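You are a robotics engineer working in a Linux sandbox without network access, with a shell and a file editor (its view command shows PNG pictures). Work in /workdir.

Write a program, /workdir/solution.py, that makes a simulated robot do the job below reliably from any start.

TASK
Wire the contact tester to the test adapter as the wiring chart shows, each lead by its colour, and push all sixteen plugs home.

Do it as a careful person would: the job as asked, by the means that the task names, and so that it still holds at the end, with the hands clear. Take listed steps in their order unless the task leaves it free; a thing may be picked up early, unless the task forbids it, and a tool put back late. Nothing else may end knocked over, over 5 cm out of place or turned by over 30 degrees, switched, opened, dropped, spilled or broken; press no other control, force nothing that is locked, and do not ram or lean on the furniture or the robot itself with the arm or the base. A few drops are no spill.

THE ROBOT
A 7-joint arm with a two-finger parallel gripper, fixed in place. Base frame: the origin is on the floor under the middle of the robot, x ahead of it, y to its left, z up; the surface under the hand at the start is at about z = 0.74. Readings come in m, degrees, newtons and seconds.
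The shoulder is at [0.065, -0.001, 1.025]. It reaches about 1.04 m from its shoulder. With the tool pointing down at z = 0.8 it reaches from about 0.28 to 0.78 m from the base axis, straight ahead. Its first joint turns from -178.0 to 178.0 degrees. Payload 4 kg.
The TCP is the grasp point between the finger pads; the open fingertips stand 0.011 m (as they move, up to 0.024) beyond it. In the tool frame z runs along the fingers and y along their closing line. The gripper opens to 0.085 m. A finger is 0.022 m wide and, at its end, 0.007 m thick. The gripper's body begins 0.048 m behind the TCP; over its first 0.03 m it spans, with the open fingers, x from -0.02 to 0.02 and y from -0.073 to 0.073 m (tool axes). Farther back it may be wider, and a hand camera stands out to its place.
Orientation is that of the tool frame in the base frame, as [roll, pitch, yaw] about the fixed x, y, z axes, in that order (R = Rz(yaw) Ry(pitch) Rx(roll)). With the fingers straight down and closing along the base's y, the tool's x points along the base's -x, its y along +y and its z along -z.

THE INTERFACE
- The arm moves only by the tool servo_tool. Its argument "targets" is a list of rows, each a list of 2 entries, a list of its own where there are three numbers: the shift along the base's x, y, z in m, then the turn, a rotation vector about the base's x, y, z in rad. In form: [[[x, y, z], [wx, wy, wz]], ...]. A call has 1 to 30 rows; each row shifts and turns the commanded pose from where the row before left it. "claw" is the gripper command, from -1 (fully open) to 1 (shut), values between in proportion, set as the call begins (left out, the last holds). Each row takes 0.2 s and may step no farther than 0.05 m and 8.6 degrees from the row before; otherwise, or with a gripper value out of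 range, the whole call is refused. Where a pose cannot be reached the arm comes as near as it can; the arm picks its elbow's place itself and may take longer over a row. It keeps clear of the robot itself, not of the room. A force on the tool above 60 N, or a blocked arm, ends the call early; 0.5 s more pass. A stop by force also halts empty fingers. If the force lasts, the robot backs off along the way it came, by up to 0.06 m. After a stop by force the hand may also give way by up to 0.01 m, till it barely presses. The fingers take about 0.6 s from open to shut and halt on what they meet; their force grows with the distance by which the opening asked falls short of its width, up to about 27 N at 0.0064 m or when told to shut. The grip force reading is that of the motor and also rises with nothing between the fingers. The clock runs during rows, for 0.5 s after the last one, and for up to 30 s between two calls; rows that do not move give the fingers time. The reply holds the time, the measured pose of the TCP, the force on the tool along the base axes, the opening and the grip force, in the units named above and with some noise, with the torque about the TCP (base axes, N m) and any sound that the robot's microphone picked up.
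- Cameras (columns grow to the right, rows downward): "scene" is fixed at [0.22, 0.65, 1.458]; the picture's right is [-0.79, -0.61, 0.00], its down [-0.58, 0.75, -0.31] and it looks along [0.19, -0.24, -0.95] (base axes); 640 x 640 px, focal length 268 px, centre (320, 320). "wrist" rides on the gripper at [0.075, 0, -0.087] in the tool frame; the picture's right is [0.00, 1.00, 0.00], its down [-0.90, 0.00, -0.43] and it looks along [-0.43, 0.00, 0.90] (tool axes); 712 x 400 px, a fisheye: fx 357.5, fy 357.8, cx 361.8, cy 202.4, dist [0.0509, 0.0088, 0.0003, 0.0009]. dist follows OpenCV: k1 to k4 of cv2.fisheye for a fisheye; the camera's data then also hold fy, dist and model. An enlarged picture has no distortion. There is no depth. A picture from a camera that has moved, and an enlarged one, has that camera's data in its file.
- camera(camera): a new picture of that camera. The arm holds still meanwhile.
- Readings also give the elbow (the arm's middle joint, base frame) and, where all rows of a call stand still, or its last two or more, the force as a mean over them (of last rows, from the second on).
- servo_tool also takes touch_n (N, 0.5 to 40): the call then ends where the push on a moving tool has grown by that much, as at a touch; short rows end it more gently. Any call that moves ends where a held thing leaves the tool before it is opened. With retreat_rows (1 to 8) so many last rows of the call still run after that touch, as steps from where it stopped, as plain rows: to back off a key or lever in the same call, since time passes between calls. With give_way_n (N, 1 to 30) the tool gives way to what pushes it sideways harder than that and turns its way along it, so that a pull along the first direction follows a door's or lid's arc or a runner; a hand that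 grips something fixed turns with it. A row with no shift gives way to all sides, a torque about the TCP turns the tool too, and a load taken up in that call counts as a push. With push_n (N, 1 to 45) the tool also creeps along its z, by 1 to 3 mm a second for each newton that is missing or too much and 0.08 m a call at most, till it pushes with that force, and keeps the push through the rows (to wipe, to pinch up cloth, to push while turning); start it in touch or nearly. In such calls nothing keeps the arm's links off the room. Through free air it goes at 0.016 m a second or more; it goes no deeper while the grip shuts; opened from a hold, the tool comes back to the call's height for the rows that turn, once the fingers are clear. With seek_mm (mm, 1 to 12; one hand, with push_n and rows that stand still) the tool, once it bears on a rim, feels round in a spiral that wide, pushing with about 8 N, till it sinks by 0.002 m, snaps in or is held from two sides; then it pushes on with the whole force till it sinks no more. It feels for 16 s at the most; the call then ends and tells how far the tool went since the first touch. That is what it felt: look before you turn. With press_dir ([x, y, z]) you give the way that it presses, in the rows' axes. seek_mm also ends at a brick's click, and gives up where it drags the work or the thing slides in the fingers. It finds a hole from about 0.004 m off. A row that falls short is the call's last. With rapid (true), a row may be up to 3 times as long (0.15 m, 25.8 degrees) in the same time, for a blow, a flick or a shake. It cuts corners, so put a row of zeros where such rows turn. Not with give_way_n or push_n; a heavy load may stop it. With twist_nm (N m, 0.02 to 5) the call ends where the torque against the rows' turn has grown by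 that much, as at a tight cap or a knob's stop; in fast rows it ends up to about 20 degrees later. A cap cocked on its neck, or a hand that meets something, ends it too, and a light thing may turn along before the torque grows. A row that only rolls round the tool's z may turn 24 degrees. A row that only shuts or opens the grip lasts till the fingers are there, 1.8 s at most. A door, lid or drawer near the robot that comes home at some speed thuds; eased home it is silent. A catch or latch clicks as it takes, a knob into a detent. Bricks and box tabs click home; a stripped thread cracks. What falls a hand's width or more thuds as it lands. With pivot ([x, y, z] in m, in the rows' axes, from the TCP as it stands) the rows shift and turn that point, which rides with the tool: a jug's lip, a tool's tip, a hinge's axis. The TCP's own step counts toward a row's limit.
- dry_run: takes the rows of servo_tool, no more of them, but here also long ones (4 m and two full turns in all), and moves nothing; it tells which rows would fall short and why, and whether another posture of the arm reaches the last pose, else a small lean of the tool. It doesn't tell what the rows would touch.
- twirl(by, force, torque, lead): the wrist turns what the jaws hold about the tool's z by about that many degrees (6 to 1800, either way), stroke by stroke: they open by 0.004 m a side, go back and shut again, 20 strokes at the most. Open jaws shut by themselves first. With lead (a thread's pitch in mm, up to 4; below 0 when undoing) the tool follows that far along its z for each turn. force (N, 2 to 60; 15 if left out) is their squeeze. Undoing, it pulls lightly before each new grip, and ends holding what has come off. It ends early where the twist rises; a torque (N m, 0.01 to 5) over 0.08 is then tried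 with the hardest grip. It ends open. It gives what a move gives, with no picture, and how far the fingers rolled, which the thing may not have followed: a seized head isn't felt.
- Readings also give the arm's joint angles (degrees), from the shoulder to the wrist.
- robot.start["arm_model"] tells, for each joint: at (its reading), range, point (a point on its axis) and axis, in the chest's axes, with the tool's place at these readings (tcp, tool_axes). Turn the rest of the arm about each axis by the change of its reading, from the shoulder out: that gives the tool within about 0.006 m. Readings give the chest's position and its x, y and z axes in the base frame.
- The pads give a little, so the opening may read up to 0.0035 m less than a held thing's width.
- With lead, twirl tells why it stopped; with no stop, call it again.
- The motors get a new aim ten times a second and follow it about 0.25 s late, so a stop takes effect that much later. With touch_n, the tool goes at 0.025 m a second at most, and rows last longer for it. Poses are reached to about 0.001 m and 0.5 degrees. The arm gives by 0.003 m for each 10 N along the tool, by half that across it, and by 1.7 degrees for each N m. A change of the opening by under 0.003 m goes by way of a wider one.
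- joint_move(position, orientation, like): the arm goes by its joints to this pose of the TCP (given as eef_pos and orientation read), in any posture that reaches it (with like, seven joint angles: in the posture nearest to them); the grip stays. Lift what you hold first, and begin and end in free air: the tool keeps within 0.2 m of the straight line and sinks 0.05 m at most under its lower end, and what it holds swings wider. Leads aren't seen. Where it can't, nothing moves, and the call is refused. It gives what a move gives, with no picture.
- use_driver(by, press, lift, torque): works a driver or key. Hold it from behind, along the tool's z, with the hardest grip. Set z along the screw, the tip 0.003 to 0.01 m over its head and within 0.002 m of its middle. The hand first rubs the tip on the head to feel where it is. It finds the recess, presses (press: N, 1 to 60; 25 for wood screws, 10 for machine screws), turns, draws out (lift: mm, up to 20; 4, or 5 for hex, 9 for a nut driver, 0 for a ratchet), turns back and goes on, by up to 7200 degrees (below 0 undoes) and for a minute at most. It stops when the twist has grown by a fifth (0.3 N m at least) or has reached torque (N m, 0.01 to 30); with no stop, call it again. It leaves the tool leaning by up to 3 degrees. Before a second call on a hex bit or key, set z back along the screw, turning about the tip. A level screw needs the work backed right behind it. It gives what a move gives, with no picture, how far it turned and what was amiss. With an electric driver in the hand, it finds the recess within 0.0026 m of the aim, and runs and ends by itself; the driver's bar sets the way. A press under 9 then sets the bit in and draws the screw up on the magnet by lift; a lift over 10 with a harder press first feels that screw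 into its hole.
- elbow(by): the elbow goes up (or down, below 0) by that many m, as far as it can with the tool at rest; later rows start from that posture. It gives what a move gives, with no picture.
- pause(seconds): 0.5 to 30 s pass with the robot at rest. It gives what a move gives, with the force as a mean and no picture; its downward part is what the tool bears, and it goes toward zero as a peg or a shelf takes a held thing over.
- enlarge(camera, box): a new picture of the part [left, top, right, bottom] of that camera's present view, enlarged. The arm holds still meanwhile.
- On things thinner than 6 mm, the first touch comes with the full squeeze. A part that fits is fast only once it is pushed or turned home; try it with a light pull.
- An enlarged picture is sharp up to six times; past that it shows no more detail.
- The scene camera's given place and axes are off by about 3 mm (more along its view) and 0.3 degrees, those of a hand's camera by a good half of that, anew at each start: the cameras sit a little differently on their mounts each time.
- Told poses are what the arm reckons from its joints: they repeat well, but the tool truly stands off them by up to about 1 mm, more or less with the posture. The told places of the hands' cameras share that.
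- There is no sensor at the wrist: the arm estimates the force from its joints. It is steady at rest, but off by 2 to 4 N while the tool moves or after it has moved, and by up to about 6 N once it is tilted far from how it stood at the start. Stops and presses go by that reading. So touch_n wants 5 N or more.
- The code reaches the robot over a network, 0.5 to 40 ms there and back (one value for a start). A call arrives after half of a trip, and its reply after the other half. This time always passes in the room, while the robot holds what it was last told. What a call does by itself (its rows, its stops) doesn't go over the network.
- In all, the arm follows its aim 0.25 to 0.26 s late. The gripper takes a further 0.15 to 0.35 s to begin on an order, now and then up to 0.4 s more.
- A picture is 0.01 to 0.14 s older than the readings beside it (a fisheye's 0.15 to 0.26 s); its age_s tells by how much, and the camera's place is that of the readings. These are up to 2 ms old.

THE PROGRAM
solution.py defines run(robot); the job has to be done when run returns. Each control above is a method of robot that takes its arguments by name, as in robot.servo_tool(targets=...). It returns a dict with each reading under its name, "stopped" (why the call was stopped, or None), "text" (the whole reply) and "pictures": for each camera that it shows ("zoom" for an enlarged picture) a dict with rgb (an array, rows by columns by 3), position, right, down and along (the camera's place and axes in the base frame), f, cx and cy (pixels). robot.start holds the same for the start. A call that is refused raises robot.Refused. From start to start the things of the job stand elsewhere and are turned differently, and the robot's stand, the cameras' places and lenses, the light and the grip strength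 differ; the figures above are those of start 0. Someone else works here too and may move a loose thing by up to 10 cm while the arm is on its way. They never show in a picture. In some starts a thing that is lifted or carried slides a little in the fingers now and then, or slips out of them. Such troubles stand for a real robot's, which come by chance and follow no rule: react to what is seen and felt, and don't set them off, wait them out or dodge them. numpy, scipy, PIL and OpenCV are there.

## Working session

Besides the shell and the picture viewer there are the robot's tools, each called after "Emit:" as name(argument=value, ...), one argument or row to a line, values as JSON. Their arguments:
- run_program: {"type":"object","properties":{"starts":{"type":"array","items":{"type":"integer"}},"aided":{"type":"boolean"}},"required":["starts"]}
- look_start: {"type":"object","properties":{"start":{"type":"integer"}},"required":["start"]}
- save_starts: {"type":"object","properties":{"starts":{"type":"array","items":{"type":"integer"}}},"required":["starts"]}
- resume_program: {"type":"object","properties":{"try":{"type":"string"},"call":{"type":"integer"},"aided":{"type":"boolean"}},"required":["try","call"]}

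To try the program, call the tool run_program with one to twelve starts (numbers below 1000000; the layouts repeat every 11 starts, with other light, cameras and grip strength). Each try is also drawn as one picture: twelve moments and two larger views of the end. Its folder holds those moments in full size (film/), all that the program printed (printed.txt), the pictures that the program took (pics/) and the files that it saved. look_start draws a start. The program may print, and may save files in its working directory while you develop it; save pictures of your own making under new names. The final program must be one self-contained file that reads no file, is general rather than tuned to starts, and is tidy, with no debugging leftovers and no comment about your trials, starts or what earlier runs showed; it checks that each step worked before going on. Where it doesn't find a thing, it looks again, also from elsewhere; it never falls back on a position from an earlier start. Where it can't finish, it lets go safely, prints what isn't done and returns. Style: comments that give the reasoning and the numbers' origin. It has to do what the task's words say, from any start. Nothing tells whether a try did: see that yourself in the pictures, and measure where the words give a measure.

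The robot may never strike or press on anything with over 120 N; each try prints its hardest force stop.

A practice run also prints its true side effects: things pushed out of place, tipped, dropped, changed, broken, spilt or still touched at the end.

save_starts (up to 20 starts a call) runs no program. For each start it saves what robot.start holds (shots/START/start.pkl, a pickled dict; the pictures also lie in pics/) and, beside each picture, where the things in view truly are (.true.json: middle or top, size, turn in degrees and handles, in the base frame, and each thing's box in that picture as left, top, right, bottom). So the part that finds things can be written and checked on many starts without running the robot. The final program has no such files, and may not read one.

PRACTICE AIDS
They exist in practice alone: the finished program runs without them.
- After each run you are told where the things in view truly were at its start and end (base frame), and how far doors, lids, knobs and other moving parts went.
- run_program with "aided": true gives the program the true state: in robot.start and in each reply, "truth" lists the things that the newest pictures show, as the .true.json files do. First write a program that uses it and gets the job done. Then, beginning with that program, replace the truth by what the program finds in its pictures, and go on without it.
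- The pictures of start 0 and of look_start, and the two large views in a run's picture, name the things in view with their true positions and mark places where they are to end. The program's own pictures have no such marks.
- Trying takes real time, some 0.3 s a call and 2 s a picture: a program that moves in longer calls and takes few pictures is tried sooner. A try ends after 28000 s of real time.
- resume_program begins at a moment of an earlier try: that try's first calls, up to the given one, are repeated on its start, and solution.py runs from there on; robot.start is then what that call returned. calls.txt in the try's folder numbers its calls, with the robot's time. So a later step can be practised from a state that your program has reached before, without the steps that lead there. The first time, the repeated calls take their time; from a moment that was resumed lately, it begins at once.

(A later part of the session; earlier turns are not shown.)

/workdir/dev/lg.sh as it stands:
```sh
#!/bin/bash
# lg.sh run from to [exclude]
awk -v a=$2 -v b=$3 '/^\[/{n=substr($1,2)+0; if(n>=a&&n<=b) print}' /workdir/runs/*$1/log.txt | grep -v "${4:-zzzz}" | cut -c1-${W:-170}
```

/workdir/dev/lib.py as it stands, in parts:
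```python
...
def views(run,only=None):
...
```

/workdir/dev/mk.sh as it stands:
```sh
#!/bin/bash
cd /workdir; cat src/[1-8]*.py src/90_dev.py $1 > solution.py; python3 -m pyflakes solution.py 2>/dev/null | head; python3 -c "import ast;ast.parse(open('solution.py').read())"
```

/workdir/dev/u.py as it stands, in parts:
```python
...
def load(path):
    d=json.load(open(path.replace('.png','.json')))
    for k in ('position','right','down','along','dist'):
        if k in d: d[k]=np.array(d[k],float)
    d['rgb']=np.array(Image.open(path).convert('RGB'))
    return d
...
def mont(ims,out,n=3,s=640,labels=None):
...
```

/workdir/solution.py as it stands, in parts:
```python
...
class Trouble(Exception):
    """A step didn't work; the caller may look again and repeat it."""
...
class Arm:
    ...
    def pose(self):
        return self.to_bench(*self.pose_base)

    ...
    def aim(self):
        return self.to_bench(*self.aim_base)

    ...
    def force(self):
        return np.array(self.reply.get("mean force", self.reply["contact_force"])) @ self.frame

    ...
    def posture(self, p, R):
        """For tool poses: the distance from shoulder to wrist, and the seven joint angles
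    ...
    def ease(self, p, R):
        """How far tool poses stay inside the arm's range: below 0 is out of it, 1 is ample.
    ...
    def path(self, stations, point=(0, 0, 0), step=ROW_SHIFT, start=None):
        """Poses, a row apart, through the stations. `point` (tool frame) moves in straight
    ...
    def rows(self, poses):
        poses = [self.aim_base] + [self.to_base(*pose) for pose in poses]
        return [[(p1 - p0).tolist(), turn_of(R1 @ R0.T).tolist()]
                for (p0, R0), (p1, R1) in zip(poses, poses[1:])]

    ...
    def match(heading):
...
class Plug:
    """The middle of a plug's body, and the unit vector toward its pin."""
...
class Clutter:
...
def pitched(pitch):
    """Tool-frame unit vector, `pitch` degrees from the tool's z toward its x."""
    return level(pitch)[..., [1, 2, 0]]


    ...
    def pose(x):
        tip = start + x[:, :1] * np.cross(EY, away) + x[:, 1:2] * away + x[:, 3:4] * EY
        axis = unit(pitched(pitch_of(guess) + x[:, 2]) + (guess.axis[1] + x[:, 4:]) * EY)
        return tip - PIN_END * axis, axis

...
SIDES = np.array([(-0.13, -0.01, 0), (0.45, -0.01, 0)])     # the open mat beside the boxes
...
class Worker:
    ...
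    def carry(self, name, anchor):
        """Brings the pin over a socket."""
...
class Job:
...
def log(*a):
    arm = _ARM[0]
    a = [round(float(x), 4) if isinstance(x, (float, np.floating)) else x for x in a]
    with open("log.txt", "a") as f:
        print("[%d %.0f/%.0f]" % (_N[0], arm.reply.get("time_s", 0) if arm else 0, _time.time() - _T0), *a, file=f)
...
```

```bash
cd /workdir; for s in 4 5 9 10; do echo "== $s"; grep -E "SHORT|RESYNC|ODD|STOP|TROUBLE|FISH|SNAG|INSPECT|ROLL" runs/017_start$s/log.txt | cut -c1-200 | head -24; done
```

```text
== 4
[147 214/281] STOP stopped in row 11: the arm was blocked; the commanded pose is now the measured one
[147 217/281] TROUBLE the arm didn't get there (stopped in row 11: the arm was blocked; the commanded pose is now the measured one)
[148 220/288] RESYNC [ 0.3953 -0.0133  0.2198] [ 0.3923 -0.0136  0.2151] [ -0.7  29.9 -16.7  91.2  -8.3  37.   93.6]
[210 321/415] SHORT [-0.103   0.0446  0.2096] [-0.1094  0.062   0.081 ] [  88.3   70.7  100.7   55.4   92.8 -111.3 -175. ]
[211 322/416] TROUBLE the arm didn't get there (it fell short)
[214 328/419] RESYNC [-0.1     0.0262  0.251 ] [-0.0974  0.028   0.2642] [  87.7   56.2   79.3   61.3  109.6 -101.3  -74.8]
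[222 340/427] SHORT [-0.0864  0.0122  0.2045] [-0.1093  0.0617  0.081 ] [  92.4   73.1  107.    66.7   92.9 -114.2 -175.4]
[223 340/427] TROUBLE the arm didn't get there (it fell short)
[234 359/438] SHORT [-0.0881  0.0084  0.205 ] [-0.1098  0.0616  0.081 ] [  93.4   70.6  102.4   67.    97.3 -111.1 -175.4]
[235 360/438] TROUBLE the arm didn't get there (it fell short)
[246 379/450] SHORT [-0.0881  0.0129  0.2025] [-0.1128  0.0616  0.083 ] [  93.7   78.2  116.7   62.5   91.  -117.5 -175.3]
[247 380/450] TROUBLE the arm didn't get there (it fell short)
[258 399/463] SHORT [-0.0917 -0.0121  0.2067] [-0.1214  0.0235  0.083 ] [  95.9   75.8  112.8   65.5   96.1 -117.5 -175.4]
[259 400/463] TROUBLE the arm didn't get there (it fell short)
[262 405/466] RESYNC [-0.0937  0.0085  0.2383] [-0.095   0.0098  0.2472] [  92.3   59.1   85.4   62.6  112.2 -102.7 -122.8]
[271 420/477] SHORT [-0.0871  0.0101  0.2046] [-0.1096  0.0616  0.081 ] [  93.    71.7  104.3   67.3   95.2 -112.3 -174.9]
[272 421/478] TROUBLE the arm didn't get there (it fell short)
[283 439/490] SHORT [-0.0915 -0.0114  0.2063] [-0.1214  0.0236  0.083 ] [  96.    75.9  112.9   65.7   96.  -117.4 -175.5]
[284 440/491] TROUBLE the arm didn't get there (it fell short)
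[287 445/493] RESYNC [-0.0929  0.0086  0.2384] [-0.0948  0.0101  0.247 ] [  92.1   59.2   85.5   62.5  112.  -103.  -122.7]
[296 460/503] SHORT [-0.0859  0.0099  0.2048] [-0.1094  0.0618  0.081 ] [  91.9   75.2  111.1   67.1   89.3 -117.4 -175.5]
[297 461/504] TROUBLE the arm didn't get there (it fell short)
[308 480/516] SHORT [-0.0865  0.0123  0.2024] [-0.1132  0.0615  0.083 ] [  93.7   77.9  116.    62.6   91.7 -117.1 -175.3]
[309 481/517] TROUBLE the arm didn't get there (it fell short)
== 5
[122 172/204] TROUBLE the fingers can't get at the plug
[148 206/237] TROUBLE the fingers can't get at the plug
[175 239/271] TROUBLE no yellow plug can be taken
[202 273/303] TROUBLE the fingers can't get at the plug
[214 291/315] RESYNC [0.1909 0.0051 0.3102] [0.1879 0.0078 0.3112] [ 49.9  43.5  24.1  44.8  -1.6  91.4 -77.7]
[232 309/337] TROUBLE no yellow plug can be taken
[259 340/370] TROUBLE no yellow plug can be taken
[286 371/402] TROUBLE no yellow plug can be taken
[312 403/432] TROUBLE the fingers can't get at the plug
[339 437/462] TROUBLE no yellow plug can be taken
[450 583/650] ROLL 0.0136 skew 0 tilt 8 lean 0 lead 0.0 2.3333
[466 614/676] ROLL 0.0119 skew 0 tilt 8 lean 0 lead 0.002 3.2811
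[480 641/698] FISH green 4 [Plug([-41.2 -91.9   6.5] h-96 up0 s0.83)]
[593 813/1000] ROLL 0.0227 skew 0 tilt 0 lean 10 lead -0.002 1.0134
[624 865/1077] TROUBLE something lies under the fingers
[654 910/1143] STOP stopped in row 1: the held thing left the tool; the commanded pose is now the measured one
[655 913/1143] TROUBLE the fingers don't hold the plug's body
[754 1052/1350] ROLL 0.0221 skew 0 tilt 0 lean -30 lead -0.002 2.0134
[764 1070/1363] ROLL 0.022 skew 0 tilt 0 lean -30 lead -0.002 2.0134
[901 1279/1689] SHORT [0.3875 0.0214 0.1898] [ 0.2599 -0.0006  0.1949] [ 15.   72.8 -18.3   1.6  12.4 108.3 117.8]
[901 1279/1689] TROUBLE the arm didn't get there (it fell short)
[1028 1452/2101] TROUBLE no yellow plug can be taken
[1055 1483/2138] TROUBLE no yellow plug can be taken
[1082 1514/2174] TROUBLE no yellow plug can be taken
== 9
[61 88/117] ROLL 0.0205 skew 0 tilt 0 lean -10 lead -0.002 1.0134
[147 214/274] FISH yellow A [Plug([383.1 120.9   6.5] h73 up0 s0.94)]
[260 382/505] ROLL 0.0336 skew 0 tilt 0 lean 0 lead -0.002 0.5134
[354 516/686] SHORT [ 0.0128 -0.2025  0.2526] [-0.114  -0.2757  0.2149] [  79.6   -9.8  -17.5  132.3   29.8   52.8 -109.2]
[354 516/686] TROUBLE the arm didn't get there (it fell short)
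[357 522/688] RESYNC [-0.1612 -0.0422  0.2446] [-0.1648 -0.0511  0.2627] [  80.9   34.8  -10.5   71.8   16.1   84.8 -138.1]
[370 535/703] SHORT [ 0.0122 -0.2026  0.2525] [-0.114  -0.2757  0.2149] [  59.4  -11.1  -33.1  131.6   25.1   50.4 -102.4]
[371 536/704] TROUBLE the arm didn't get there (it fell short)
[374 541/706] RESYNC [-0.1612 -0.0426  0.2445] [-0.1648 -0.0511  0.2627] [  73.2   37.   -25.6   71.1   24.3   87.4 -144. ]
[387 554/723] SHORT [ 0.0116 -0.203   0.2525] [-0.114  -0.2757  0.2149] [ 39.2 -14.5 -47.4 131.3  18.3  47.6 -92.6]
[388 555/723] TROUBLE the arm didn't get there (it fell short)
[391 560/726] RESYNC [-0.1615 -0.0425  0.244 ] [-0.1648 -0.0511  0.2627] [  70.1   38.2  -32.6   71.4   28.6   88.6 -148. ]
[396 564/732] ROLL 0.0141 skew 0 tilt 8 lean 0 lead 0.0 2.3333
[423 605/770] ROLL 0.0073 skew 0 tilt 8 lean 0 lead 0.006 8.7224
[434 625/791] ROLL 0.0102 skew 0 tilt 16 lean 10 lead 0.002 5.1144
[445 645/811] FISH green 4 [Plug([ -35.2 -112.     6.5] h-92 up0 s0.81)]
[723 1057/1583] TROUBLE the pin didn't find its socket
[912 1325/2156] INSPECT 5
[921 1339/2179] INSPECT 8
[930 1349/2236] STOP stopped in row 1: the force on the tool passed its limit at 60 N (the readings are from after the stop); the commanded pose is now the measured one
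[950 1381/2344] INSPECT E
[954 1389/2357] TROUBLE no plug stands in socket E
[964 1400/2370] FISH purple 8 [Plug([ 321.9 -100.3   56.5] h31 up0 s0.92)]
[968 1410/2387] TROUBLE the fingers can't get at socket 8
== 10
[157 231/279] STOP stopped in row 11: the arm was blocked; the commanded pose is now the measured one
[157 234/279] TROUBLE the arm didn't get there (stopped in row 11: the arm was blocked; the commanded pose is now the measured one)
[158 236/284] RESYNC [ 0.404  -0.024   0.2188] [ 0.4027 -0.0252  0.2146] [  0.5  33.7 -20.9  86.1  -8.9  40.4  94.8]
[335 499/697] ROLL 0.0096 skew 15 tilt 8 lean 0 lead 0.004 6.127
[351 530/727] ROLL 0.016 skew 0 tilt 8 lean 0 lead -0.002 1.8468
[363 554/753] FISH green 4 [Plug([-48.4 -85.5   6.5] h-99 up0 s0.80)]
[371 578/822] STOP stopped in row 12: the force on the tool passed its limit at 63 N (the readings are from after the stop); the commanded pose is now the measured one
[371 581/822] TROUBLE the arm didn't get there (stopped in row 12: the force on the tool passed its limit at 63 N (the readings are from after the stop); the commanded pose is now the measured one)
[372 581/829] STOP stopped in row 9: the arm was blocked (hand on something outside); the commanded pose is now the measured one
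[375 591/846] SHORT [-0.0057 -0.0444  0.1796] [-0.0737 -0.072   0.2623] [ 58.   40.9 -15.1  72.6  17.8  66.2  12.8]
[375 591/846] TROUBLE the arm didn't get there (it fell short)
[378 597/858] SHORT [ 0.0009 -0.0471  0.1936] [-0.0737 -0.072   0.2623] [ 59.   41.1 -14.2  69.4  18.   71.4  11.6]
[378 597/858] TROUBLE the arm didn't get there (it fell short)
[381 600/877] STOP stopped in row 8: the arm was blocked; the commanded pose is now the measured one
[381 604/877] TROUBLE the arm didn't get there (stopped in row 8: the arm was blocked; the commanded pose is now the measured one)
[384 611/896] RESYNC [-0.083  -0.0738  0.2736] [-0.0737 -0.072   0.2623] [ 47.6  33.9 -31.   72.7   7.4  65.6  41.1]
[388 615/908] RESYNC [-0.0818  0.0165  0.2587] [-0.084   0.0169  0.2623] [ 54.3  45.4 -18.7  51.    2.1  74.7  48.5]
[392 620/925] TROUBLE the plug is no longer where it was seen
[398 629/950] ROLL 0.0297 skew 0 tilt 0 lean 0 lead -0.002 0.5134
[414 662/1068] TROUBLE the plug is no longer where it was seen
[432 693/1138] STOP stopped in row 1: the held thing left the tool; the commanded pose is now the measured one
[435 700/1157] TROUBLE the fingers don't hold the plug's body
[448 722/1232] TROUBLE something lies under the fingers
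[459 745/1273] TROUBLE something lies under the fingers
```

```bash
cd /workdir; W=220 dev/lg.sh 017_start4 120 212 | head -70
```

```text
[124 182/230]   peck [0.5 0.  0. ] [-0.1 -0.6 -9.2] [-0.1  1.4  4.2] False
[125 182/234] HEARD snap
[125 184/234]   push -18.2 [-1.1 -5.3 22.7] snap False 0.0128 24.4
[128 186/239]   seat 0.0 0.8315 0.8315 0.7247 [-0.1 -0.2]
[130 188/244] RESULT yellow A home
[130 188/244] survey [ 0.45 -0.01  0.  ] 180.0 90.0 1.1758
[134 193/250] yellow x [Plug([384.8 107.9   6.5] h73 up0 s0.95)]
[134 193/250]   grasp Plug([384.8 107.9   6.5] h73 up0 s0.95) pitch 65 skew -40 lean 10 lift 0.002 ease 1.0 cost 9.8333
[136 198/255]   close Plug([384.6 106.9   6.5] h73 up0 s0.89) 0.8612
[136 198/255]   grasp Plug([384.6 106.9   6.5] h73 up0 s0.89) pitch 65 skew -40 lean 10 lift 0.002 ease 1.0 cost 9.8333
[137 199/256] ROUTE tight -0.1114
[140 203/259]   gripped 0.0136 [ 0.0014 -0.0001  0.0014] [-1.3486 -1.409   4.66  ] [  0.9  64.1 -18.   63.6 -20.9  45.2  72.6] 25.1
[140 203/259]   swivel 0.066 0.5922 64.6778
[143 211/270]   swivelled [ 1.0601 -0.5819 -0.2825] [-0.7809  2.191   1.7   ] 9.0565 0.0128
[146 214/276]   held [-9.6 -0.6 33.7] 11.0 0.68 moved [-1.1 -0.6  5.1] 2.0 0.0128 guess -0.0073 -0.0 0.0284 9.0565
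[146 214/276]   stance 3 -135.0 1.0 0.0015
[147 214/281] STOP stopped in row 11: the arm was blocked; the commanded pose is now the measured one
[147 217/281] TROUBLE the arm didn't get there (stopped in row 11: the arm was blocked; the commanded pose is now the measured one)
[148 220/288] RESYNC [ 0.3953 -0.0133  0.2198] [ 0.3923 -0.0136  0.2151] [ -0.7  29.9 -16.7  91.2  -8.3  37.   93.6]
[154 235/307] survey [ 0.45 -0.01  0.  ] 180.0 90.0 1.0851
[160 244/316] yellow x [Plug([446.5 -39.    6.5] h47 up0 s0.93)]
[160 244/317]   grasp Plug([446.5 -39.    6.5] h47 up0 s0.93) pitch 90 skew 0 lean 0 lift 0.002 ease 1.0 cost 3.1667
[165 252/323]   close Plug([446.  -39.    6.5] h47 up0 s0.88) 0.8168
[165 252/323]   grasp Plug([446.  -39.    6.5] h47 up0 s0.88) pitch 90 skew 0 lean 0 lift 0.002 ease 1.0 cost 3.1667
[169 258/326]   gripped 0.0132 [ 0.0001 -0.0017 -0.0004] [-3.1892  0.0734  1.64  ] [  31.8   60.2   41.2   72.7  139.8  -61.5 -164.2] 24.8
[169 258/326]   swivel -0.044 0.0543 90.0013
[175 271/346]   swivelled [ 0.1059 -1.6633  0.3846] [-0.212 -0.071  0.2  ] 7.4534 0.0128
[179 275/353]   held [-7.1 -0.4 25.4] 14.1 0.63 moved [-1.  -0.2 -0.3] 6.6 0.0128 guess -0.0023 0.0 0.025 7.4534
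[179 275/353]   stance 3 -135.0 1.0 0.0611
[185 286/371]   held [-7.7 -0.5 25.7] 15.0 0.77 moved [-0.1 -0.1  0.1] 0.9 0.0128 guess -0.0071 -0.0004 0.0254 14.0534
[185 286/371]   ring [0.8 0.5 0. ]
[189 290/378]   peck [ 0.2 -0.2  0. ] [ 0.1  0.  -1.6] [-1.8 -0.6  1.5] True
[191 297/388]   rake 0.02
[196 301/395]   peck [-0.7  0.1  0. ] [ 0.  -0.2 -8.8] [-2.4  0.7  5.4] False
[197 301/398] HEARD snap
[197 303/398]   push -18.3 [-1.3 -4.5 26. ] snap False 0.0128 24.7
[200 305/402]   seat 0.0 0.8319 0.8319 0.7908 [-0.  -0.1]
[202 307/406] RESULT yellow 3 home
[202 307/406] survey [-0.13 -0.01  0.  ] 180.0 75.0 -0.6201
[207 314/412] blue x [Plug([-109.4   62.     6.5] h-11 up0 s0.91), Plug([-117.7   22.8    6.5] h-12 up0 s0.89)]
[207 314/412]   grasp Plug([-109.4   62.     6.5] h-11 up0 s0.91) pitch 90 skew 0 lean 0 lift 0.0 ease 1.0 cost 1.5
[207 314/412]   grasp Plug([-117.7   22.8    6.5] h-12 up0 s0.89) pitch 75 skew 0 lean 0 lift 0.0 ease 0.9988 cost 0.7535
[210 321/415] SHORT [-0.103   0.0446  0.2096] [-0.1094  0.062   0.081 ] [  88.3   70.7  100.7   55.4   92.8 -111.3 -175. ]
[211 322/416] TROUBLE the arm didn't get there (it fell short)
```

```bash
cd /workdir; W=220 dev/lg.sh 017_start10 130 175 | head -40; echo; W=220 dev/lg.sh 017_start10 360 380 | head -30
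```

```text
[130 190/229] HEARD snap
[130 191/229]   push -18.5 [-2.4 -8.6 19.4] snap False 0.0129 22.1
[133 193/232]   seat 0.25 0.8154 0.8154 0.6526 [-1.1 -0.5]
[135 195/234] RESULT yellow A home
[135 195/234] survey [ 0.45 -0.01  0.  ] 10.0 75.0 1.4537
[142 208/244] yellow x [Plug([404.2 108.5   6.5] h57 up0 s0.93)]
[142 208/244]   grasp Plug([404.2 108.5   6.5] h57 up0 s0.93) pitch 65 skew -28 lean 10 lift 0.002 ease 0.9446 cost 6.812
[144 212/247]   close Plug([404.  108.    6.5] h57 up0 s0.91) 0.9128
[144 212/247]   grasp Plug([404.  108.    6.5] h57 up0 s0.91) pitch 65 skew -28 lean 10 lift 0.002 ease 0.9384 cost 6.8306
[148 217/251]   gripped 0.0132 [0.0024 0.0006 0.0018] [-1.4842 -0.7933  1.33  ] [  7.4  61.3 -22.3  71.6  -0.3  24.5  24. ] 22.1
[148 217/251]   swivel 0.033 1.1125 64.7469
[152 227/265]   swivelled [1.9752 0.4507 0.883 ] [-1.2734  0.706  -0.3   ] 11.17 0.0129
[156 231/273]   held [-9.3  0.3 28.7] 11.6 0.69 moved [-0.3  0.2  0.5] 0.4 0.0129 guess -0.0087 0.0 0.0281 11.17
[156 231/273]   stance 3 -135.0 1.0 0.0002
[157 231/279] STOP stopped in row 11: the arm was blocked; the commanded pose is now the measured one
[157 234/279] TROUBLE the arm didn't get there (stopped in row 11: the arm was blocked; the commanded pose is now the measured one)
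[158 236/284] RESYNC [ 0.404  -0.024   0.2188] [ 0.4027 -0.0252  0.2146] [  0.5  33.7 -20.9  86.1  -8.9  40.4  94.8]
[164 247/305] survey [ 0.45 -0.01  0.  ] 10.0 75.0 1.4486
[171 258/315] yellow x [Plug([ 428.8 -170.1    6.5] h2 up0 s0.93)]
[171 258/316]   grasp Plug([ 428.8 -170.1    6.5] h2 up0 s0.93) pitch 65 skew 0 lean 0 lift 0.0 ease 0.9844 cost 0.9967
[173 261/318]   close Plug([ 428.3 -170.3    6.5] h2 up0 s0.92) 0.9371
[173 261/319]   grasp Plug([ 428.3 -170.3    6.5] h2 up0 s0.92) pitch 65 skew 0 lean 0 lift 0.0 ease 0.9838 cost 0.9987

[363 554/753] green x [Plug([-48.4 -85.5   6.5] h-99 up0 s0.80)]
[363 554/753] FISH green 4 [Plug([-48.4 -85.5   6.5] h-99 up0 s0.80)]
[363 554/753]   stance 4 175.0 1.0 1.5144
[367 565/772]   straddle [0.0023 0.0346 0.999 ]
[368 570/788]   unplug 0.0141
[369 570/794] HEARD pop
[369 572/794]   unplugged pop [-2.6164  0.0684 -1.6   ] 0.0141
[369 572/794]   haul [-0.0484 -0.0855  0.    ] 0.45 1.0 [-0.25   0.433 -0.866]
[371 578/822] STOP stopped in row 12: the force on the tool passed its limit at 63 N (the readings are from after the stop); the commanded pose is now the measured one
[371 581/822] TROUBLE the arm didn't get there (stopped in row 12: the force on the tool passed its limit at 63 N (the readings are from after the stop); the commanded pose is now the measured one)
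[372 581/829] STOP stopped in row 9: the arm was blocked (hand on something outside); the commanded pose is now the measured one
[374 588/838] survey [-0.13 -0.01  0.  ] 160.0 75.0 0.1107
[375 591/846] SHORT [-0.0057 -0.0444  0.1796] [-0.0737 -0.072   0.2623] [ 58.   40.9 -15.1  72.6  17.8  66.2  12.8]
[375 591/846] TROUBLE the arm didn't get there (it fell short)
[377 594/852] survey [-0.13 -0.01  0.  ] 160.0 75.0 0.1304
[378 597/858] SHORT [ 0.0009 -0.0471  0.1936] [-0.0737 -0.072   0.2623] [ 59.   41.1 -14.2  69.4  18.   71.4  11.6]
[378 597/858] TROUBLE the arm didn't get there (it fell short)
[380 600/864] survey [-0.13 -0.01  0.  ] 160.0 75.0 0.153
```

```bash
cd /workdir; ls runs/017_start10 runs/017_start10/film | head -40; ls runs/017_start10/pics | sed -n 1,10p; cat dev/sh.py; cat dev/lib.py
```

```text
runs/017_start10:
calls.txt
film
film.png
log.txt
pics
printed.txt
solution.py
views.pkl

runs/017_start10/film:
00_0s.png
01_102s.png
02_213s.png
03_517s.png
04_888s.png
05_1221s.png
06_1856s.png
07_2410s.png
08_2967s.png
09_3650s.png
10_4262s.png
11_5197s.png
000_scene.json
000_scene.png
000_wrist.json
000_wrist.png
003_zoom.json
003_zoom.png
006_zoom.json
006_zoom.png
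010_zoom.json
010_zoom.png
"python3 sh.py run cols size n1 n2 ... | keyword(s) from the log"
from lib import *
import re
run=sys.argv[1];cols=int(sys.argv[2]);size=int(sys.argv[3]);keys=sys.argv[4:]
ims=[];L=[]
for run in run.split(','):
    d=glob.glob('/workdir/runs/*'+run)[0]
    ns={}
    for k in keys:
        if k.isdigit(): ns[int(k)]=''
        elif re.fullmatch(r'\d+-\d+',k):
            a,b=map(int,k.split('-'));ns.update({n:'' for n in range(a,b+1)})
        else:
            for l in open(d+'/log.txt'):
                m=re.match(r'\[(\d+) \S+\s+(.*)',l)
                if m and re.search(k,m[2]): ns[int(m[1])]=m[2][:40]
    V=views(run,set(ns))
    for n,v in V.items(): ims.append(v.rgb);L.append('%s %d %s'%(run.split('start')[-1],n,ns[n]))
mont(ims,'../pics/a.png',cols,size,L);print(len(ims))
import glob, pickle, json, os, sys
_src=''.join(open(f).read() for f in sorted(glob.glob('/workdir/src/[1-8]*.py')))
open('/tmp/_all.py','w').write(_src)
exec(compile(_src,'/tmp/_all.py','exec'))
from u import mont, Image
np.set_printoptions(precision=4,suppress=True,linewidth=180,legacy='1.25')
def log(*a): pass
def dump(*a): pass
def views(run,only=None):
    "dict call number -> View of a try"
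    run=glob.glob('/workdir/runs/*'+run)[0]
    fs=sorted(glob.glob(run+'/pics/*_zoom.json'),key=lambda f:int(os.path.basename(f).split('_')[0])); J=[json.load(open(f)) for f in fs]
    out={};k=0
    with open(run+'/views.pkl','rb') as f:
        while True:
            try: d=pickle.load(f)
            except EOFError: break
            pb=d['origin']+d['frame']@d['place']
            while not (abs(J[k]['f']-d['f'])<.06 and abs(J[k]['cx']-d['cx'])<.06 and abs(J[k]['cy']-d['cy'])<.06 and norm(pb-J[k]['position'])<0.012): k+=1
            if only is None or d['n'] in only:
                d['rgb']=np.array(Image.open(fs[k][:-4]+'png').convert('RGB'))
                v=View(d,d['place'],d['axes']);v.tool=d['tool'];v.opening=d['opening'];v.d=d;v.n=d['n'];out[d['n']]=v
            k+=1
    return out
```

```bash
cd /workdir/dev; python3 sh.py 017_start10 4 480 135-175; grep -nE "^(15[5-9]|16[0-4]|36[7-9]|37[0-9]) " ../runs/017_start10/calls.txt | cut -c1-200
```

```text
8
155:155 230.7 s elbow
156:156 230.7 s enlarge
157:157 233.5 s servo_tool
158:158 236.2 s servo_tool
159:159 237.1 s servo_tool
160:160 239.8 s servo_tool
161:161 242.2 s elbow
162:162 243.7 s servo_tool
163:163 244.8 s servo_tool
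164:164 247.1 s servo_tool
367:367 564.6 s servo_tool
368:368 570.1 s servo_tool
369:369 572.2 s servo_tool
370:370 577.7 s servo_tool
371:371 581.4 s servo_tool
372:372 583.6 s servo_tool
373:373 586.4 s servo_tool
374:374 587.5 s servo_tool
375:375 591.3 s servo_tool
376:376 592.6 s servo_tool
377:377 593.7 s servo_tool
378:378 596.9 s servo_tool
379:379 598.2 s servo_tool
```

View /workdir/pics/a.png

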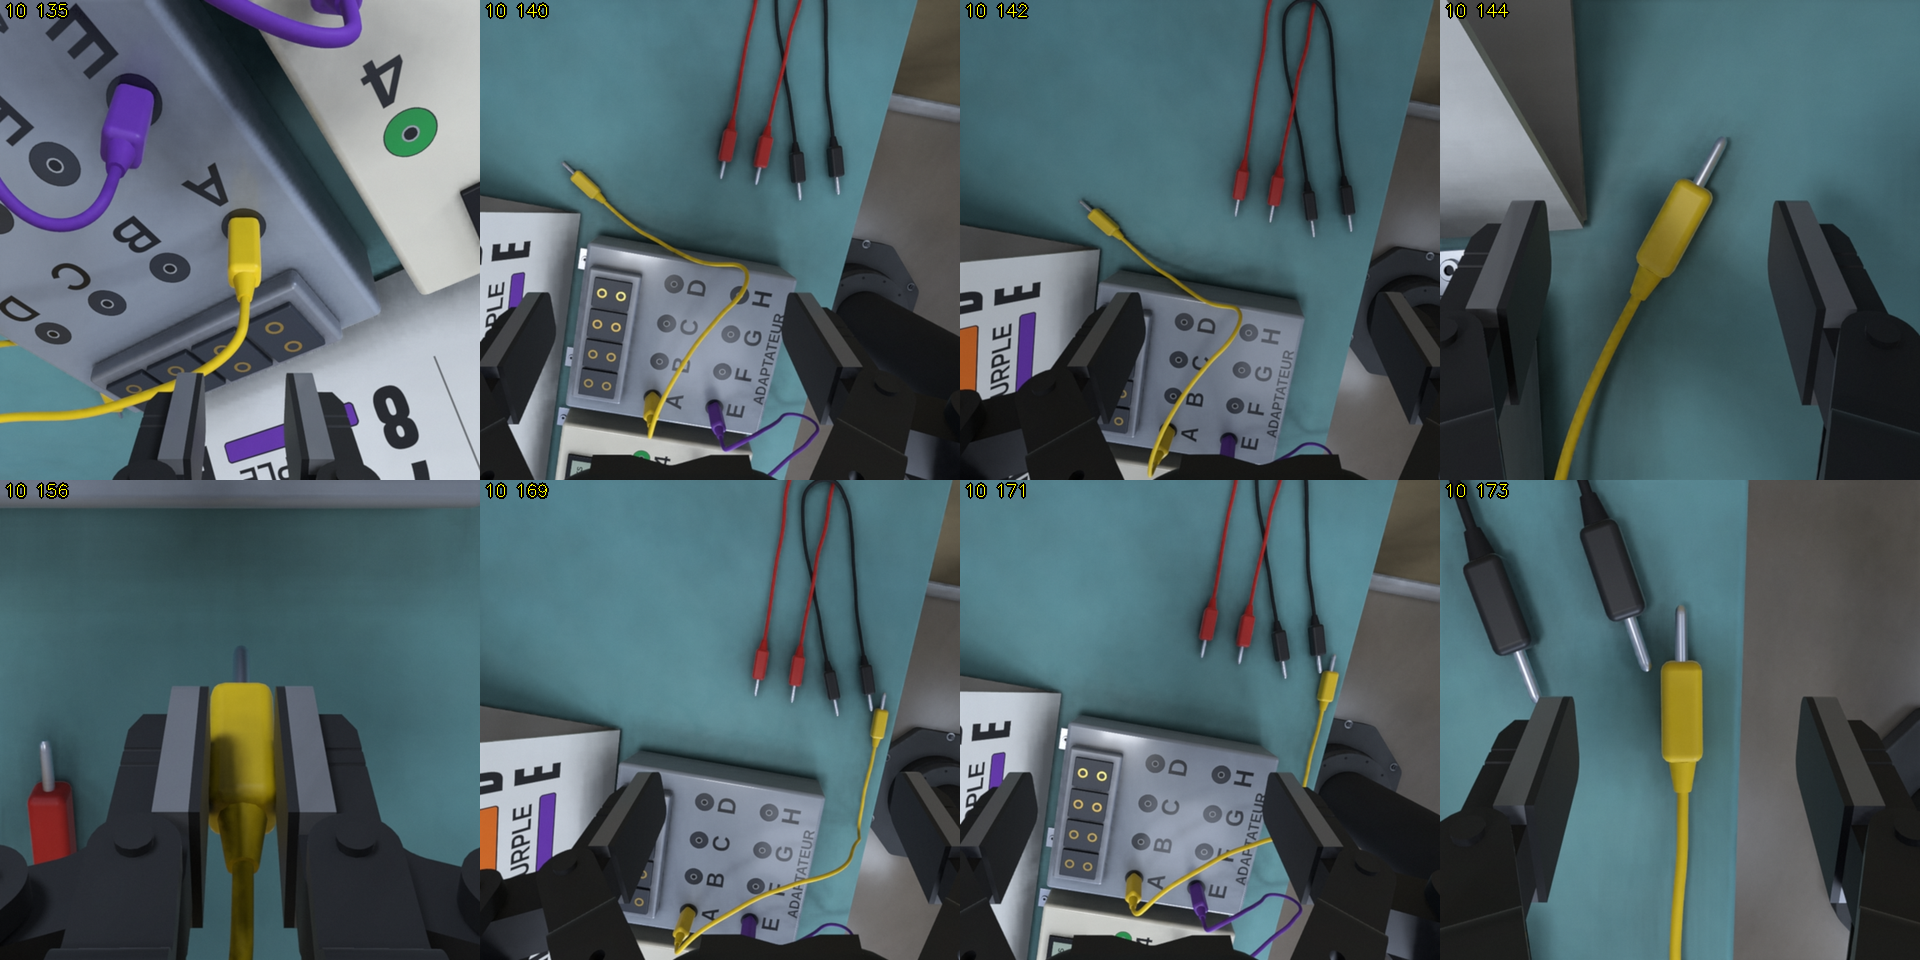

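```bash
cd /workdir; ls dev; grep -l "arm_model" dev/*.py; sed -n 1,40p $(grep -l "arm_model" dev/e*.py | tail -1); head -12 runs/017_start10/log.txt | cut -c1-200; python3 - <<'E'
import pickle
d=pickle.load(open('/workdir/shots/0/start.pkl','rb'))
print(d.keys()); print(d['arm_model'])
E
```

```text
aim.py
e0.py
e1.py
e10.py
e11.py
e12.py
e2.py
e3.py
e4.py
e5.py
e6.py
e7.py
e8.py
e9.py
frames.pkl
g1.py
g10.py
g11.py
g12.py
g13.py
g14.py
g15.py
g16.py
g17.py
g18.py
g19.py
g2.py
g20.py
g21.py
g22.py
g3.py
g4.py
g5.py
g6.py
g7.py
g8.py
g9.py
lg.sh
lib.py
lib0.py
mk.sh
picks.py
sh.py
show.sh
src_v1
src_v2
th.py
u.py
dev/lib0.py
[0 0/0] wall 13:16:48
[2 6/7]    offs [ 0.5  0.6  0.1  0.  -0.   0. ]
[5 10/10]    offs [ 3.7 -1.2  0.9 -0.5  0.3 -0.   0.5 -0.3  0. ]
[8 13/13]    offs [ 4.4 -1.8  1.  -0.5  0.4 -0.   0.3 -0.1  0.   0.2 -0.3 -0. ]
[8 13/14] fingers [ 0.0764  0.0006 -0.0869] [ 0.0765 -0.0006 -0.0909] 0.6853
[8 13/14]    offs [ 1.8  0.1  0.5 -0.2  0.2 -0.   0.2 -0.3  0.   0.   0.1  0. ]
[8 13/14] calib 44 0.1097 [0.3585 0.5383 0.74  ] -45.0516 [ 0.1702 -0.5915  0.2847]
[8 13/14] survey [0.1605 0.1954 0.1266] 80.0 30.0 1.2557
[14 21/20] chart [0.06  0.042 0.019 0.039 0.053 0.036 0.062 0.027] [0.335 0.331 0.351 0.473 0.795 0.48  0.302 0.34 ]
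[14 21/20] chart [0.044 0.026 0.032 0.026 0.019 0.03  0.011 0.015] [0.269 0.215 0.109 0.206 0.119 0.064 0.244 0.054]
[14 21/20] chart [0.011 0.017 0.027 0.01  0.023 0.021 0.022 0.02 ] [0.083 0.089 0.211 0.125 0.062 0.081 0.081 0.092]
[14 21/20] chart [0.058 0.043 0.023 0.04  0.052 0.028 0.064 0.025] [0.345 0.33  0.353 0.47  0.796 0.487 0.301 0.339]
dict_keys(['stopped', 'text', 'time_s', 'eef_pos', 'orientation', 'contact_force', 'moment', 'gripper_width', 'finger_force', 'joint angles', 'elbow', 'chest position', 'chest axes', 'pictures', 'arm_model'])
{'at': [75.04, 16.45, 12.47, 79.84, -3.54, 84.09, 117.33], 'range': [[-175.0, 175.0], [-126.0, 126.0], [-175.0, 175.0], [2.0, 145.0], [-175.0, 175.0], [-117.0, 117.0], [-175.0, 175.0]], 'point': [[0.06, 0.0, -0.1284], [0.0652, -0.0014, 0.0], [0.0867, 0.0545, 0.2018], [0.0964, 0.1149, 0.4032], [0.1859, 0.302, 0.3813], [0.2341, 0.3957, 0.3704], [0.2339, 0.3958, 0.203]], 'axis': [[0.0, 0.0, 1.0], [-0.9661, 0.2582, 0.0], [-0.0731, -0.2735, -0.9591], [-0.8898, 0.4523, -0.0612], [-0.4563, -0.8839, 0.1029], [-0.8886, 0.4588, 0.0003], [0.0002, -0.0002, 1.0]], 'slides': [False, False, False, False, False, False, False], 'tcp': [0.2338, 0.3959, 0.0609], 'tool_axes': [[-1.0, -0.0004, 0.0002], [-0.0004, 1.0, 0.0002], [-0.0002, 0.0002, -1.0]]}
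```

```bash
cd /workdir/dev; cat > res.py <<'E'
"python3 res.py run call exp.py : builds solution.py for resuming that try at that call"
import sys, glob, pickle, re, os, numpy as np
run,call,exp=sys.argv[1],int(sys.argv[2]),sys.argv[3]
d=glob.glob('/workdir/runs/*'+run)[0]; s=int(d.split('start')[-1])
st=pickle.load(open('/workdir/shots/%d/start.pkl'%(s if os.path.exists('/workdir/shots/%d'%s) else s%11),'rb'))
v=pickle.load(open(d+'/views.pkl','rb'))
p,R=v['tool']; mount=(R.T@(v['place']-p), R.T@v['axes'])
plugged={};held=None
for l in open(d+'/log.txt'):
    m=re.match(r'\[(\d+) \S+\s+(.*)',l)
    if not m: continue
    if int(m[1])>call: break
    w=m[2].split()
    if w[0]=='RESULT': plugged[w[2]]=w[1];held=None
    if w[0]=='FISH': fish=w[2]
    if w[0]=='unplug': plugged.pop(globals().get('fish'),None)
    if w[0]=='held':
        x=re.findall(r'-?\d+\.?\d*',m[2]); held=[float(a) for a in x[:4]]
src='''
def resumed(robot):
    r = robot.camera(camera="wrist")
    class W:
        Refused = robot.Refused
        start = dict(robot.start, **{"pictures": r["pictures"], "arm_model": %r, "chest position": %r})
        def __getattr__(s, k): return getattr(robot, k)
    if "eef_pos" not in W.start: W.start.update({k: v for k, v in robot.pause(seconds=0.5).items() if k != "pictures"})
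    job = Job(W()); arm = job.arm
    arm.origin, arm.frame = np.array(%r), np.array(%r)
    arm.mount = np.array(%r), np.array(%r)
    job.chart = {'red': ('1', 'C'), 'blue': ('2', 'F'), 'yellow': ('3', 'A'), 'green': ('4', 'H'), 'white': ('5', 'B'), 'black': ('6', 'G'), 'orange': ('7', 'D'), 'purple': ('8', 'E')}
    job.sides = {c: SIDES[int(c in "yellow purple red black")] for c in job.chart}
    job.worker.plugged = %r
    h = %r
    if h: job.worker.held = Plug(np.array(h[:3]) / 1000, pitched(np.array(h[3])))
    return job, job.worker, arm
'''%(st['arm_model'],st['chest position'],v['origin'].tolist(),v['frame'].tolist(),mount[0].tolist(),mount[1].tolist(),plugged,held)
open('/tmp/ctx.py','w').write(src+open(exp).read())
os.system('/workdir/dev/mk.sh /tmp/ctx.py'); print(plugged,held)
E
cat > e13.py <<'E'
def run(robot):
    job, w, arm = resumed(robot)
    print(arm.pose, arm.joints)
    f0 = Arm.follow
    def f(self, poses, **kw):
        poses = list(poses)
        for p, R in poses: print("row", p.round(3), self.posture(p, R)[0].round(3), self.posture(p, R)[1].round(0), self.ease(p, R).round(2))
        print(robot.dry_run(targets=self.rows(poses))["text"])
        for i in range(0, len(poses), 2):
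            r = f0(self, poses[i:i + 2], **kw)
            print(i, r, self.pose[0].round(3), (self.pose[0] - self.aim[0]).round(4), self.force.round(1), self.joints, self.opening)
            if i in (6, 10): robot.camera(camera="scene"); robot.camera(camera="wrist")
        raise Trouble("end")
    Arm.follow = f
    try: w.carry("3", "A")
    except Trouble: pass
E
python3 res.py 017_start10 156 e13.py
```

```text
{'E': 'purple', '8': 'purple', 'A': 'yellow'} [-9.3, 0.3, 28.7, 11.6]
```

Emit:
resume_program(
  try="017_start10",
  call=156,
  aided=true,
)

```text
start 10: the program crashed; ended at 235 s after 9 calls; force stops 0; side effects: wt yellow lead a is still touched; wt yellow lead is still touched; picture: runs/018_start10/film.png
truly, at the start (base frame, m): red test lead middle [0.738, 0.087, 0.743]; red test plug middle [0.639, 0.161, 0.746], turned -54.0 degrees; red test plug middle [0.666, 0.188, 0.746], turned 137.0 degrees; blue test lead middle [0.253, 0.738, 0.743]; blue test plug middle [0.302, 0.627, 0.746], turned 62.0 degrees; blue test plug middle [0.338, 0.646, 0.746], turned 54.0 degrees; yellow test lead middle [0.874, 0.239, 0.743]; yellow test plug middle [0.759, 0.285, 0.746], turned 161.0 degrees; yellow test plug middle [0.779, 0.319, 0.746], turned 147.0 degrees; green test lead middle [0.128, 0.634, 0.743]; green test plug middle [0.172, 0.518, 0.746], turned 126.0 degrees; green test plug middle [0.207, 0.539, 0.746], turned 116.0 degrees; white test lead middle [0.26, 0.76, 0.745]; white test plug middle [0.371, 0.702, 0.746], turned 9.0 degrees; white test plug middle [0.381, 0.74, 0.746], turned 47.0 degrees; black test lead middle [0.705, 0.069, 0.743]
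truly, at the end (base frame, m): red test lead middle [0.738, 0.087, 0.743]; red test plug middle [0.639, 0.161, 0.747], turned -50.0 degrees; red test plug middle [0.666, 0.188, 0.746], turned 142.0 degrees; blue test lead middle [0.253, 0.738, 0.743]; blue test plug middle [0.302, 0.627, 0.746], turned 62.0 degrees; blue test plug middle [0.338, 0.646, 0.746], turned 54.0 degrees; yellow test lead middle [0.56, 0.328, 0.979]; yellow test plug middle [0.613, 0.327, 0.968], turned 172.0 degrees; yellow test plug middle [0.501, 0.397, 0.803], turned 12.0 degrees; green test lead middle [0.128, 0.634, 0.743]; green test plug middle [0.172, 0.518, 0.746], turned 126.0 degrees; green test plug middle [0.207, 0.539, 0.746], turned 116.0 degrees; white test lead middle [0.26, 0.76, 0.745]; white test plug middle [0.371, 0.702, 0.746], turned 9.0 degrees; white test plug middle [0.381, 0.74, 0.746], turned 47.0 degrees; black test lead middle [0.705, 0.069, 0.743]
 [ 26.  50.   0.  39.  -2.  89. 124.] 0.57
row [0.356 0.025 0.279] 0.691 [ 28.  47.   0.  41.  -0.  88. 129.] 0.65
row [0.345 0.022 0.305] 0.688 [ 30.  44.   0.  42.   2.  88. 135.] 0.7
row [0.335 0.02  0.332] 0.687 [ 32.  41.   0.  42.   4.  89. 141.] 0.72
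row [0.324 0.017 0.359] 0.688 [ 34.  39.   0.  42.   6.  90. 147.] 0.54
row [0.299 0.014 0.369] 0.688 [ 36.  38.   0.  42.   7.  91. 144.] 0.63
row [0.274 0.011 0.379] 0.689 [ 39.  37.   0.  41.   7.  92. 142.] 0.69
row [0.249 0.009 0.385] 0.688 [ 41.  36.   0.  42.   8.  93. 140.] 0.71
every row is in reach
0 None [0.389 0.033 0.17 ] [ 0.0004 -0.0005 -0.0006] [-0.9  1.8 -1. ] [ 18.3  59.9 -17.6  35.4   9.5  87.8 106.9] 0.0129
2 None [0.375 0.031 0.222] [-0.003   0.0008 -0.0022] [-3.3  0.4 -4.1] [ 19.8  54.8 -18.3  36.6  11.4  89.3 111.9] 0.0129
4 None [0.346 0.028 0.26 ] [-0.0106  0.003  -0.0181] [-13.    3.5 -18.2] [ 21.9  47.4 -20.1  45.2  15.2  84.3 121.2] 0.0129
6 stopped in row 2: the arm was blocked; the commanded pose is now the measured one [0.321 0.024 0.258] [0. 0. 0.] [-4.2  1.3 -9.4] [ 25.1  46.9 -21.4  47.   19.7  84.9 131.8] 0.0129
Traceback (most recent call last):
  File "solution.py", line 1876, in run
    try: w.carry("3", "A")
         ~~~~~~~^^^^^^^^^^
  File "solution.py", line 1432, in carry
    self.arc(goal, R, anchor)
    ~~~~~~~~^^^^^^^^^^^^^^^^^
  File "solution.py", line 1425, in arc
    arm.travel(stations + [(goal - R @ tip, R)], tip, step=0.03)
    ~~~~~~~~~~^^^^^^^^^^^^^^^^^^^^^^^^^^^^^^^^^^^^^^^^^^^^^^^^^^
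  File "solution.py", line 366, in travel
    stopped = self.follow([poses[i] for i in stretch],
  File "solution.py", line 1871, in f
    r = f0(self, poses[i:i + 2], **kw)
  File "solution.py", line 351, in follow
    self.take(self.robot.servo_tool(targets=self.rows(part), **options))
              ~~~~~~~~~~~~~~~~~~~~~^^^^^^^^^^^^^^^^^^^^^^^^^^^^^^^^^^^^
  File "solution.py", line 1823, in f
    r = getattr(s._r, k)(**kw)
Refused: row 1 steps farther than a row can; nothing moved
```

```bash
cd /workdir/dev; ls ../runs/018_start10/pics ../runs/018_start10/film; python3 - <<'E'
from u import *
import glob, numpy as np
fs=sorted(glob.glob('../runs/018_start10/pics/*.png'))+sorted(glob.glob('../runs/018_start10/film/*.png'))[::3]
mont([np.array(Image.open(f).convert('RGB')) for f in fs],'../pics/a.png',3,640,[f.split('/')[-1] for f in fs])
E
```

```text
../runs/018_start10/film:
00_0s.png
01_18s.png
02_40s.png
03_52s.png
04_70s.png
05_91s.png
06_110s.png
07_132s.png
08_157s.png
09_179s.png
10_213s.png
11_235s.png

../runs/018_start10/pics:
186_zoom.json
186_zoom.png
187_wrist.json
187_wrist.png
193_scene.json
193_scene.png
194_wrist.json
194_wrist.png
```

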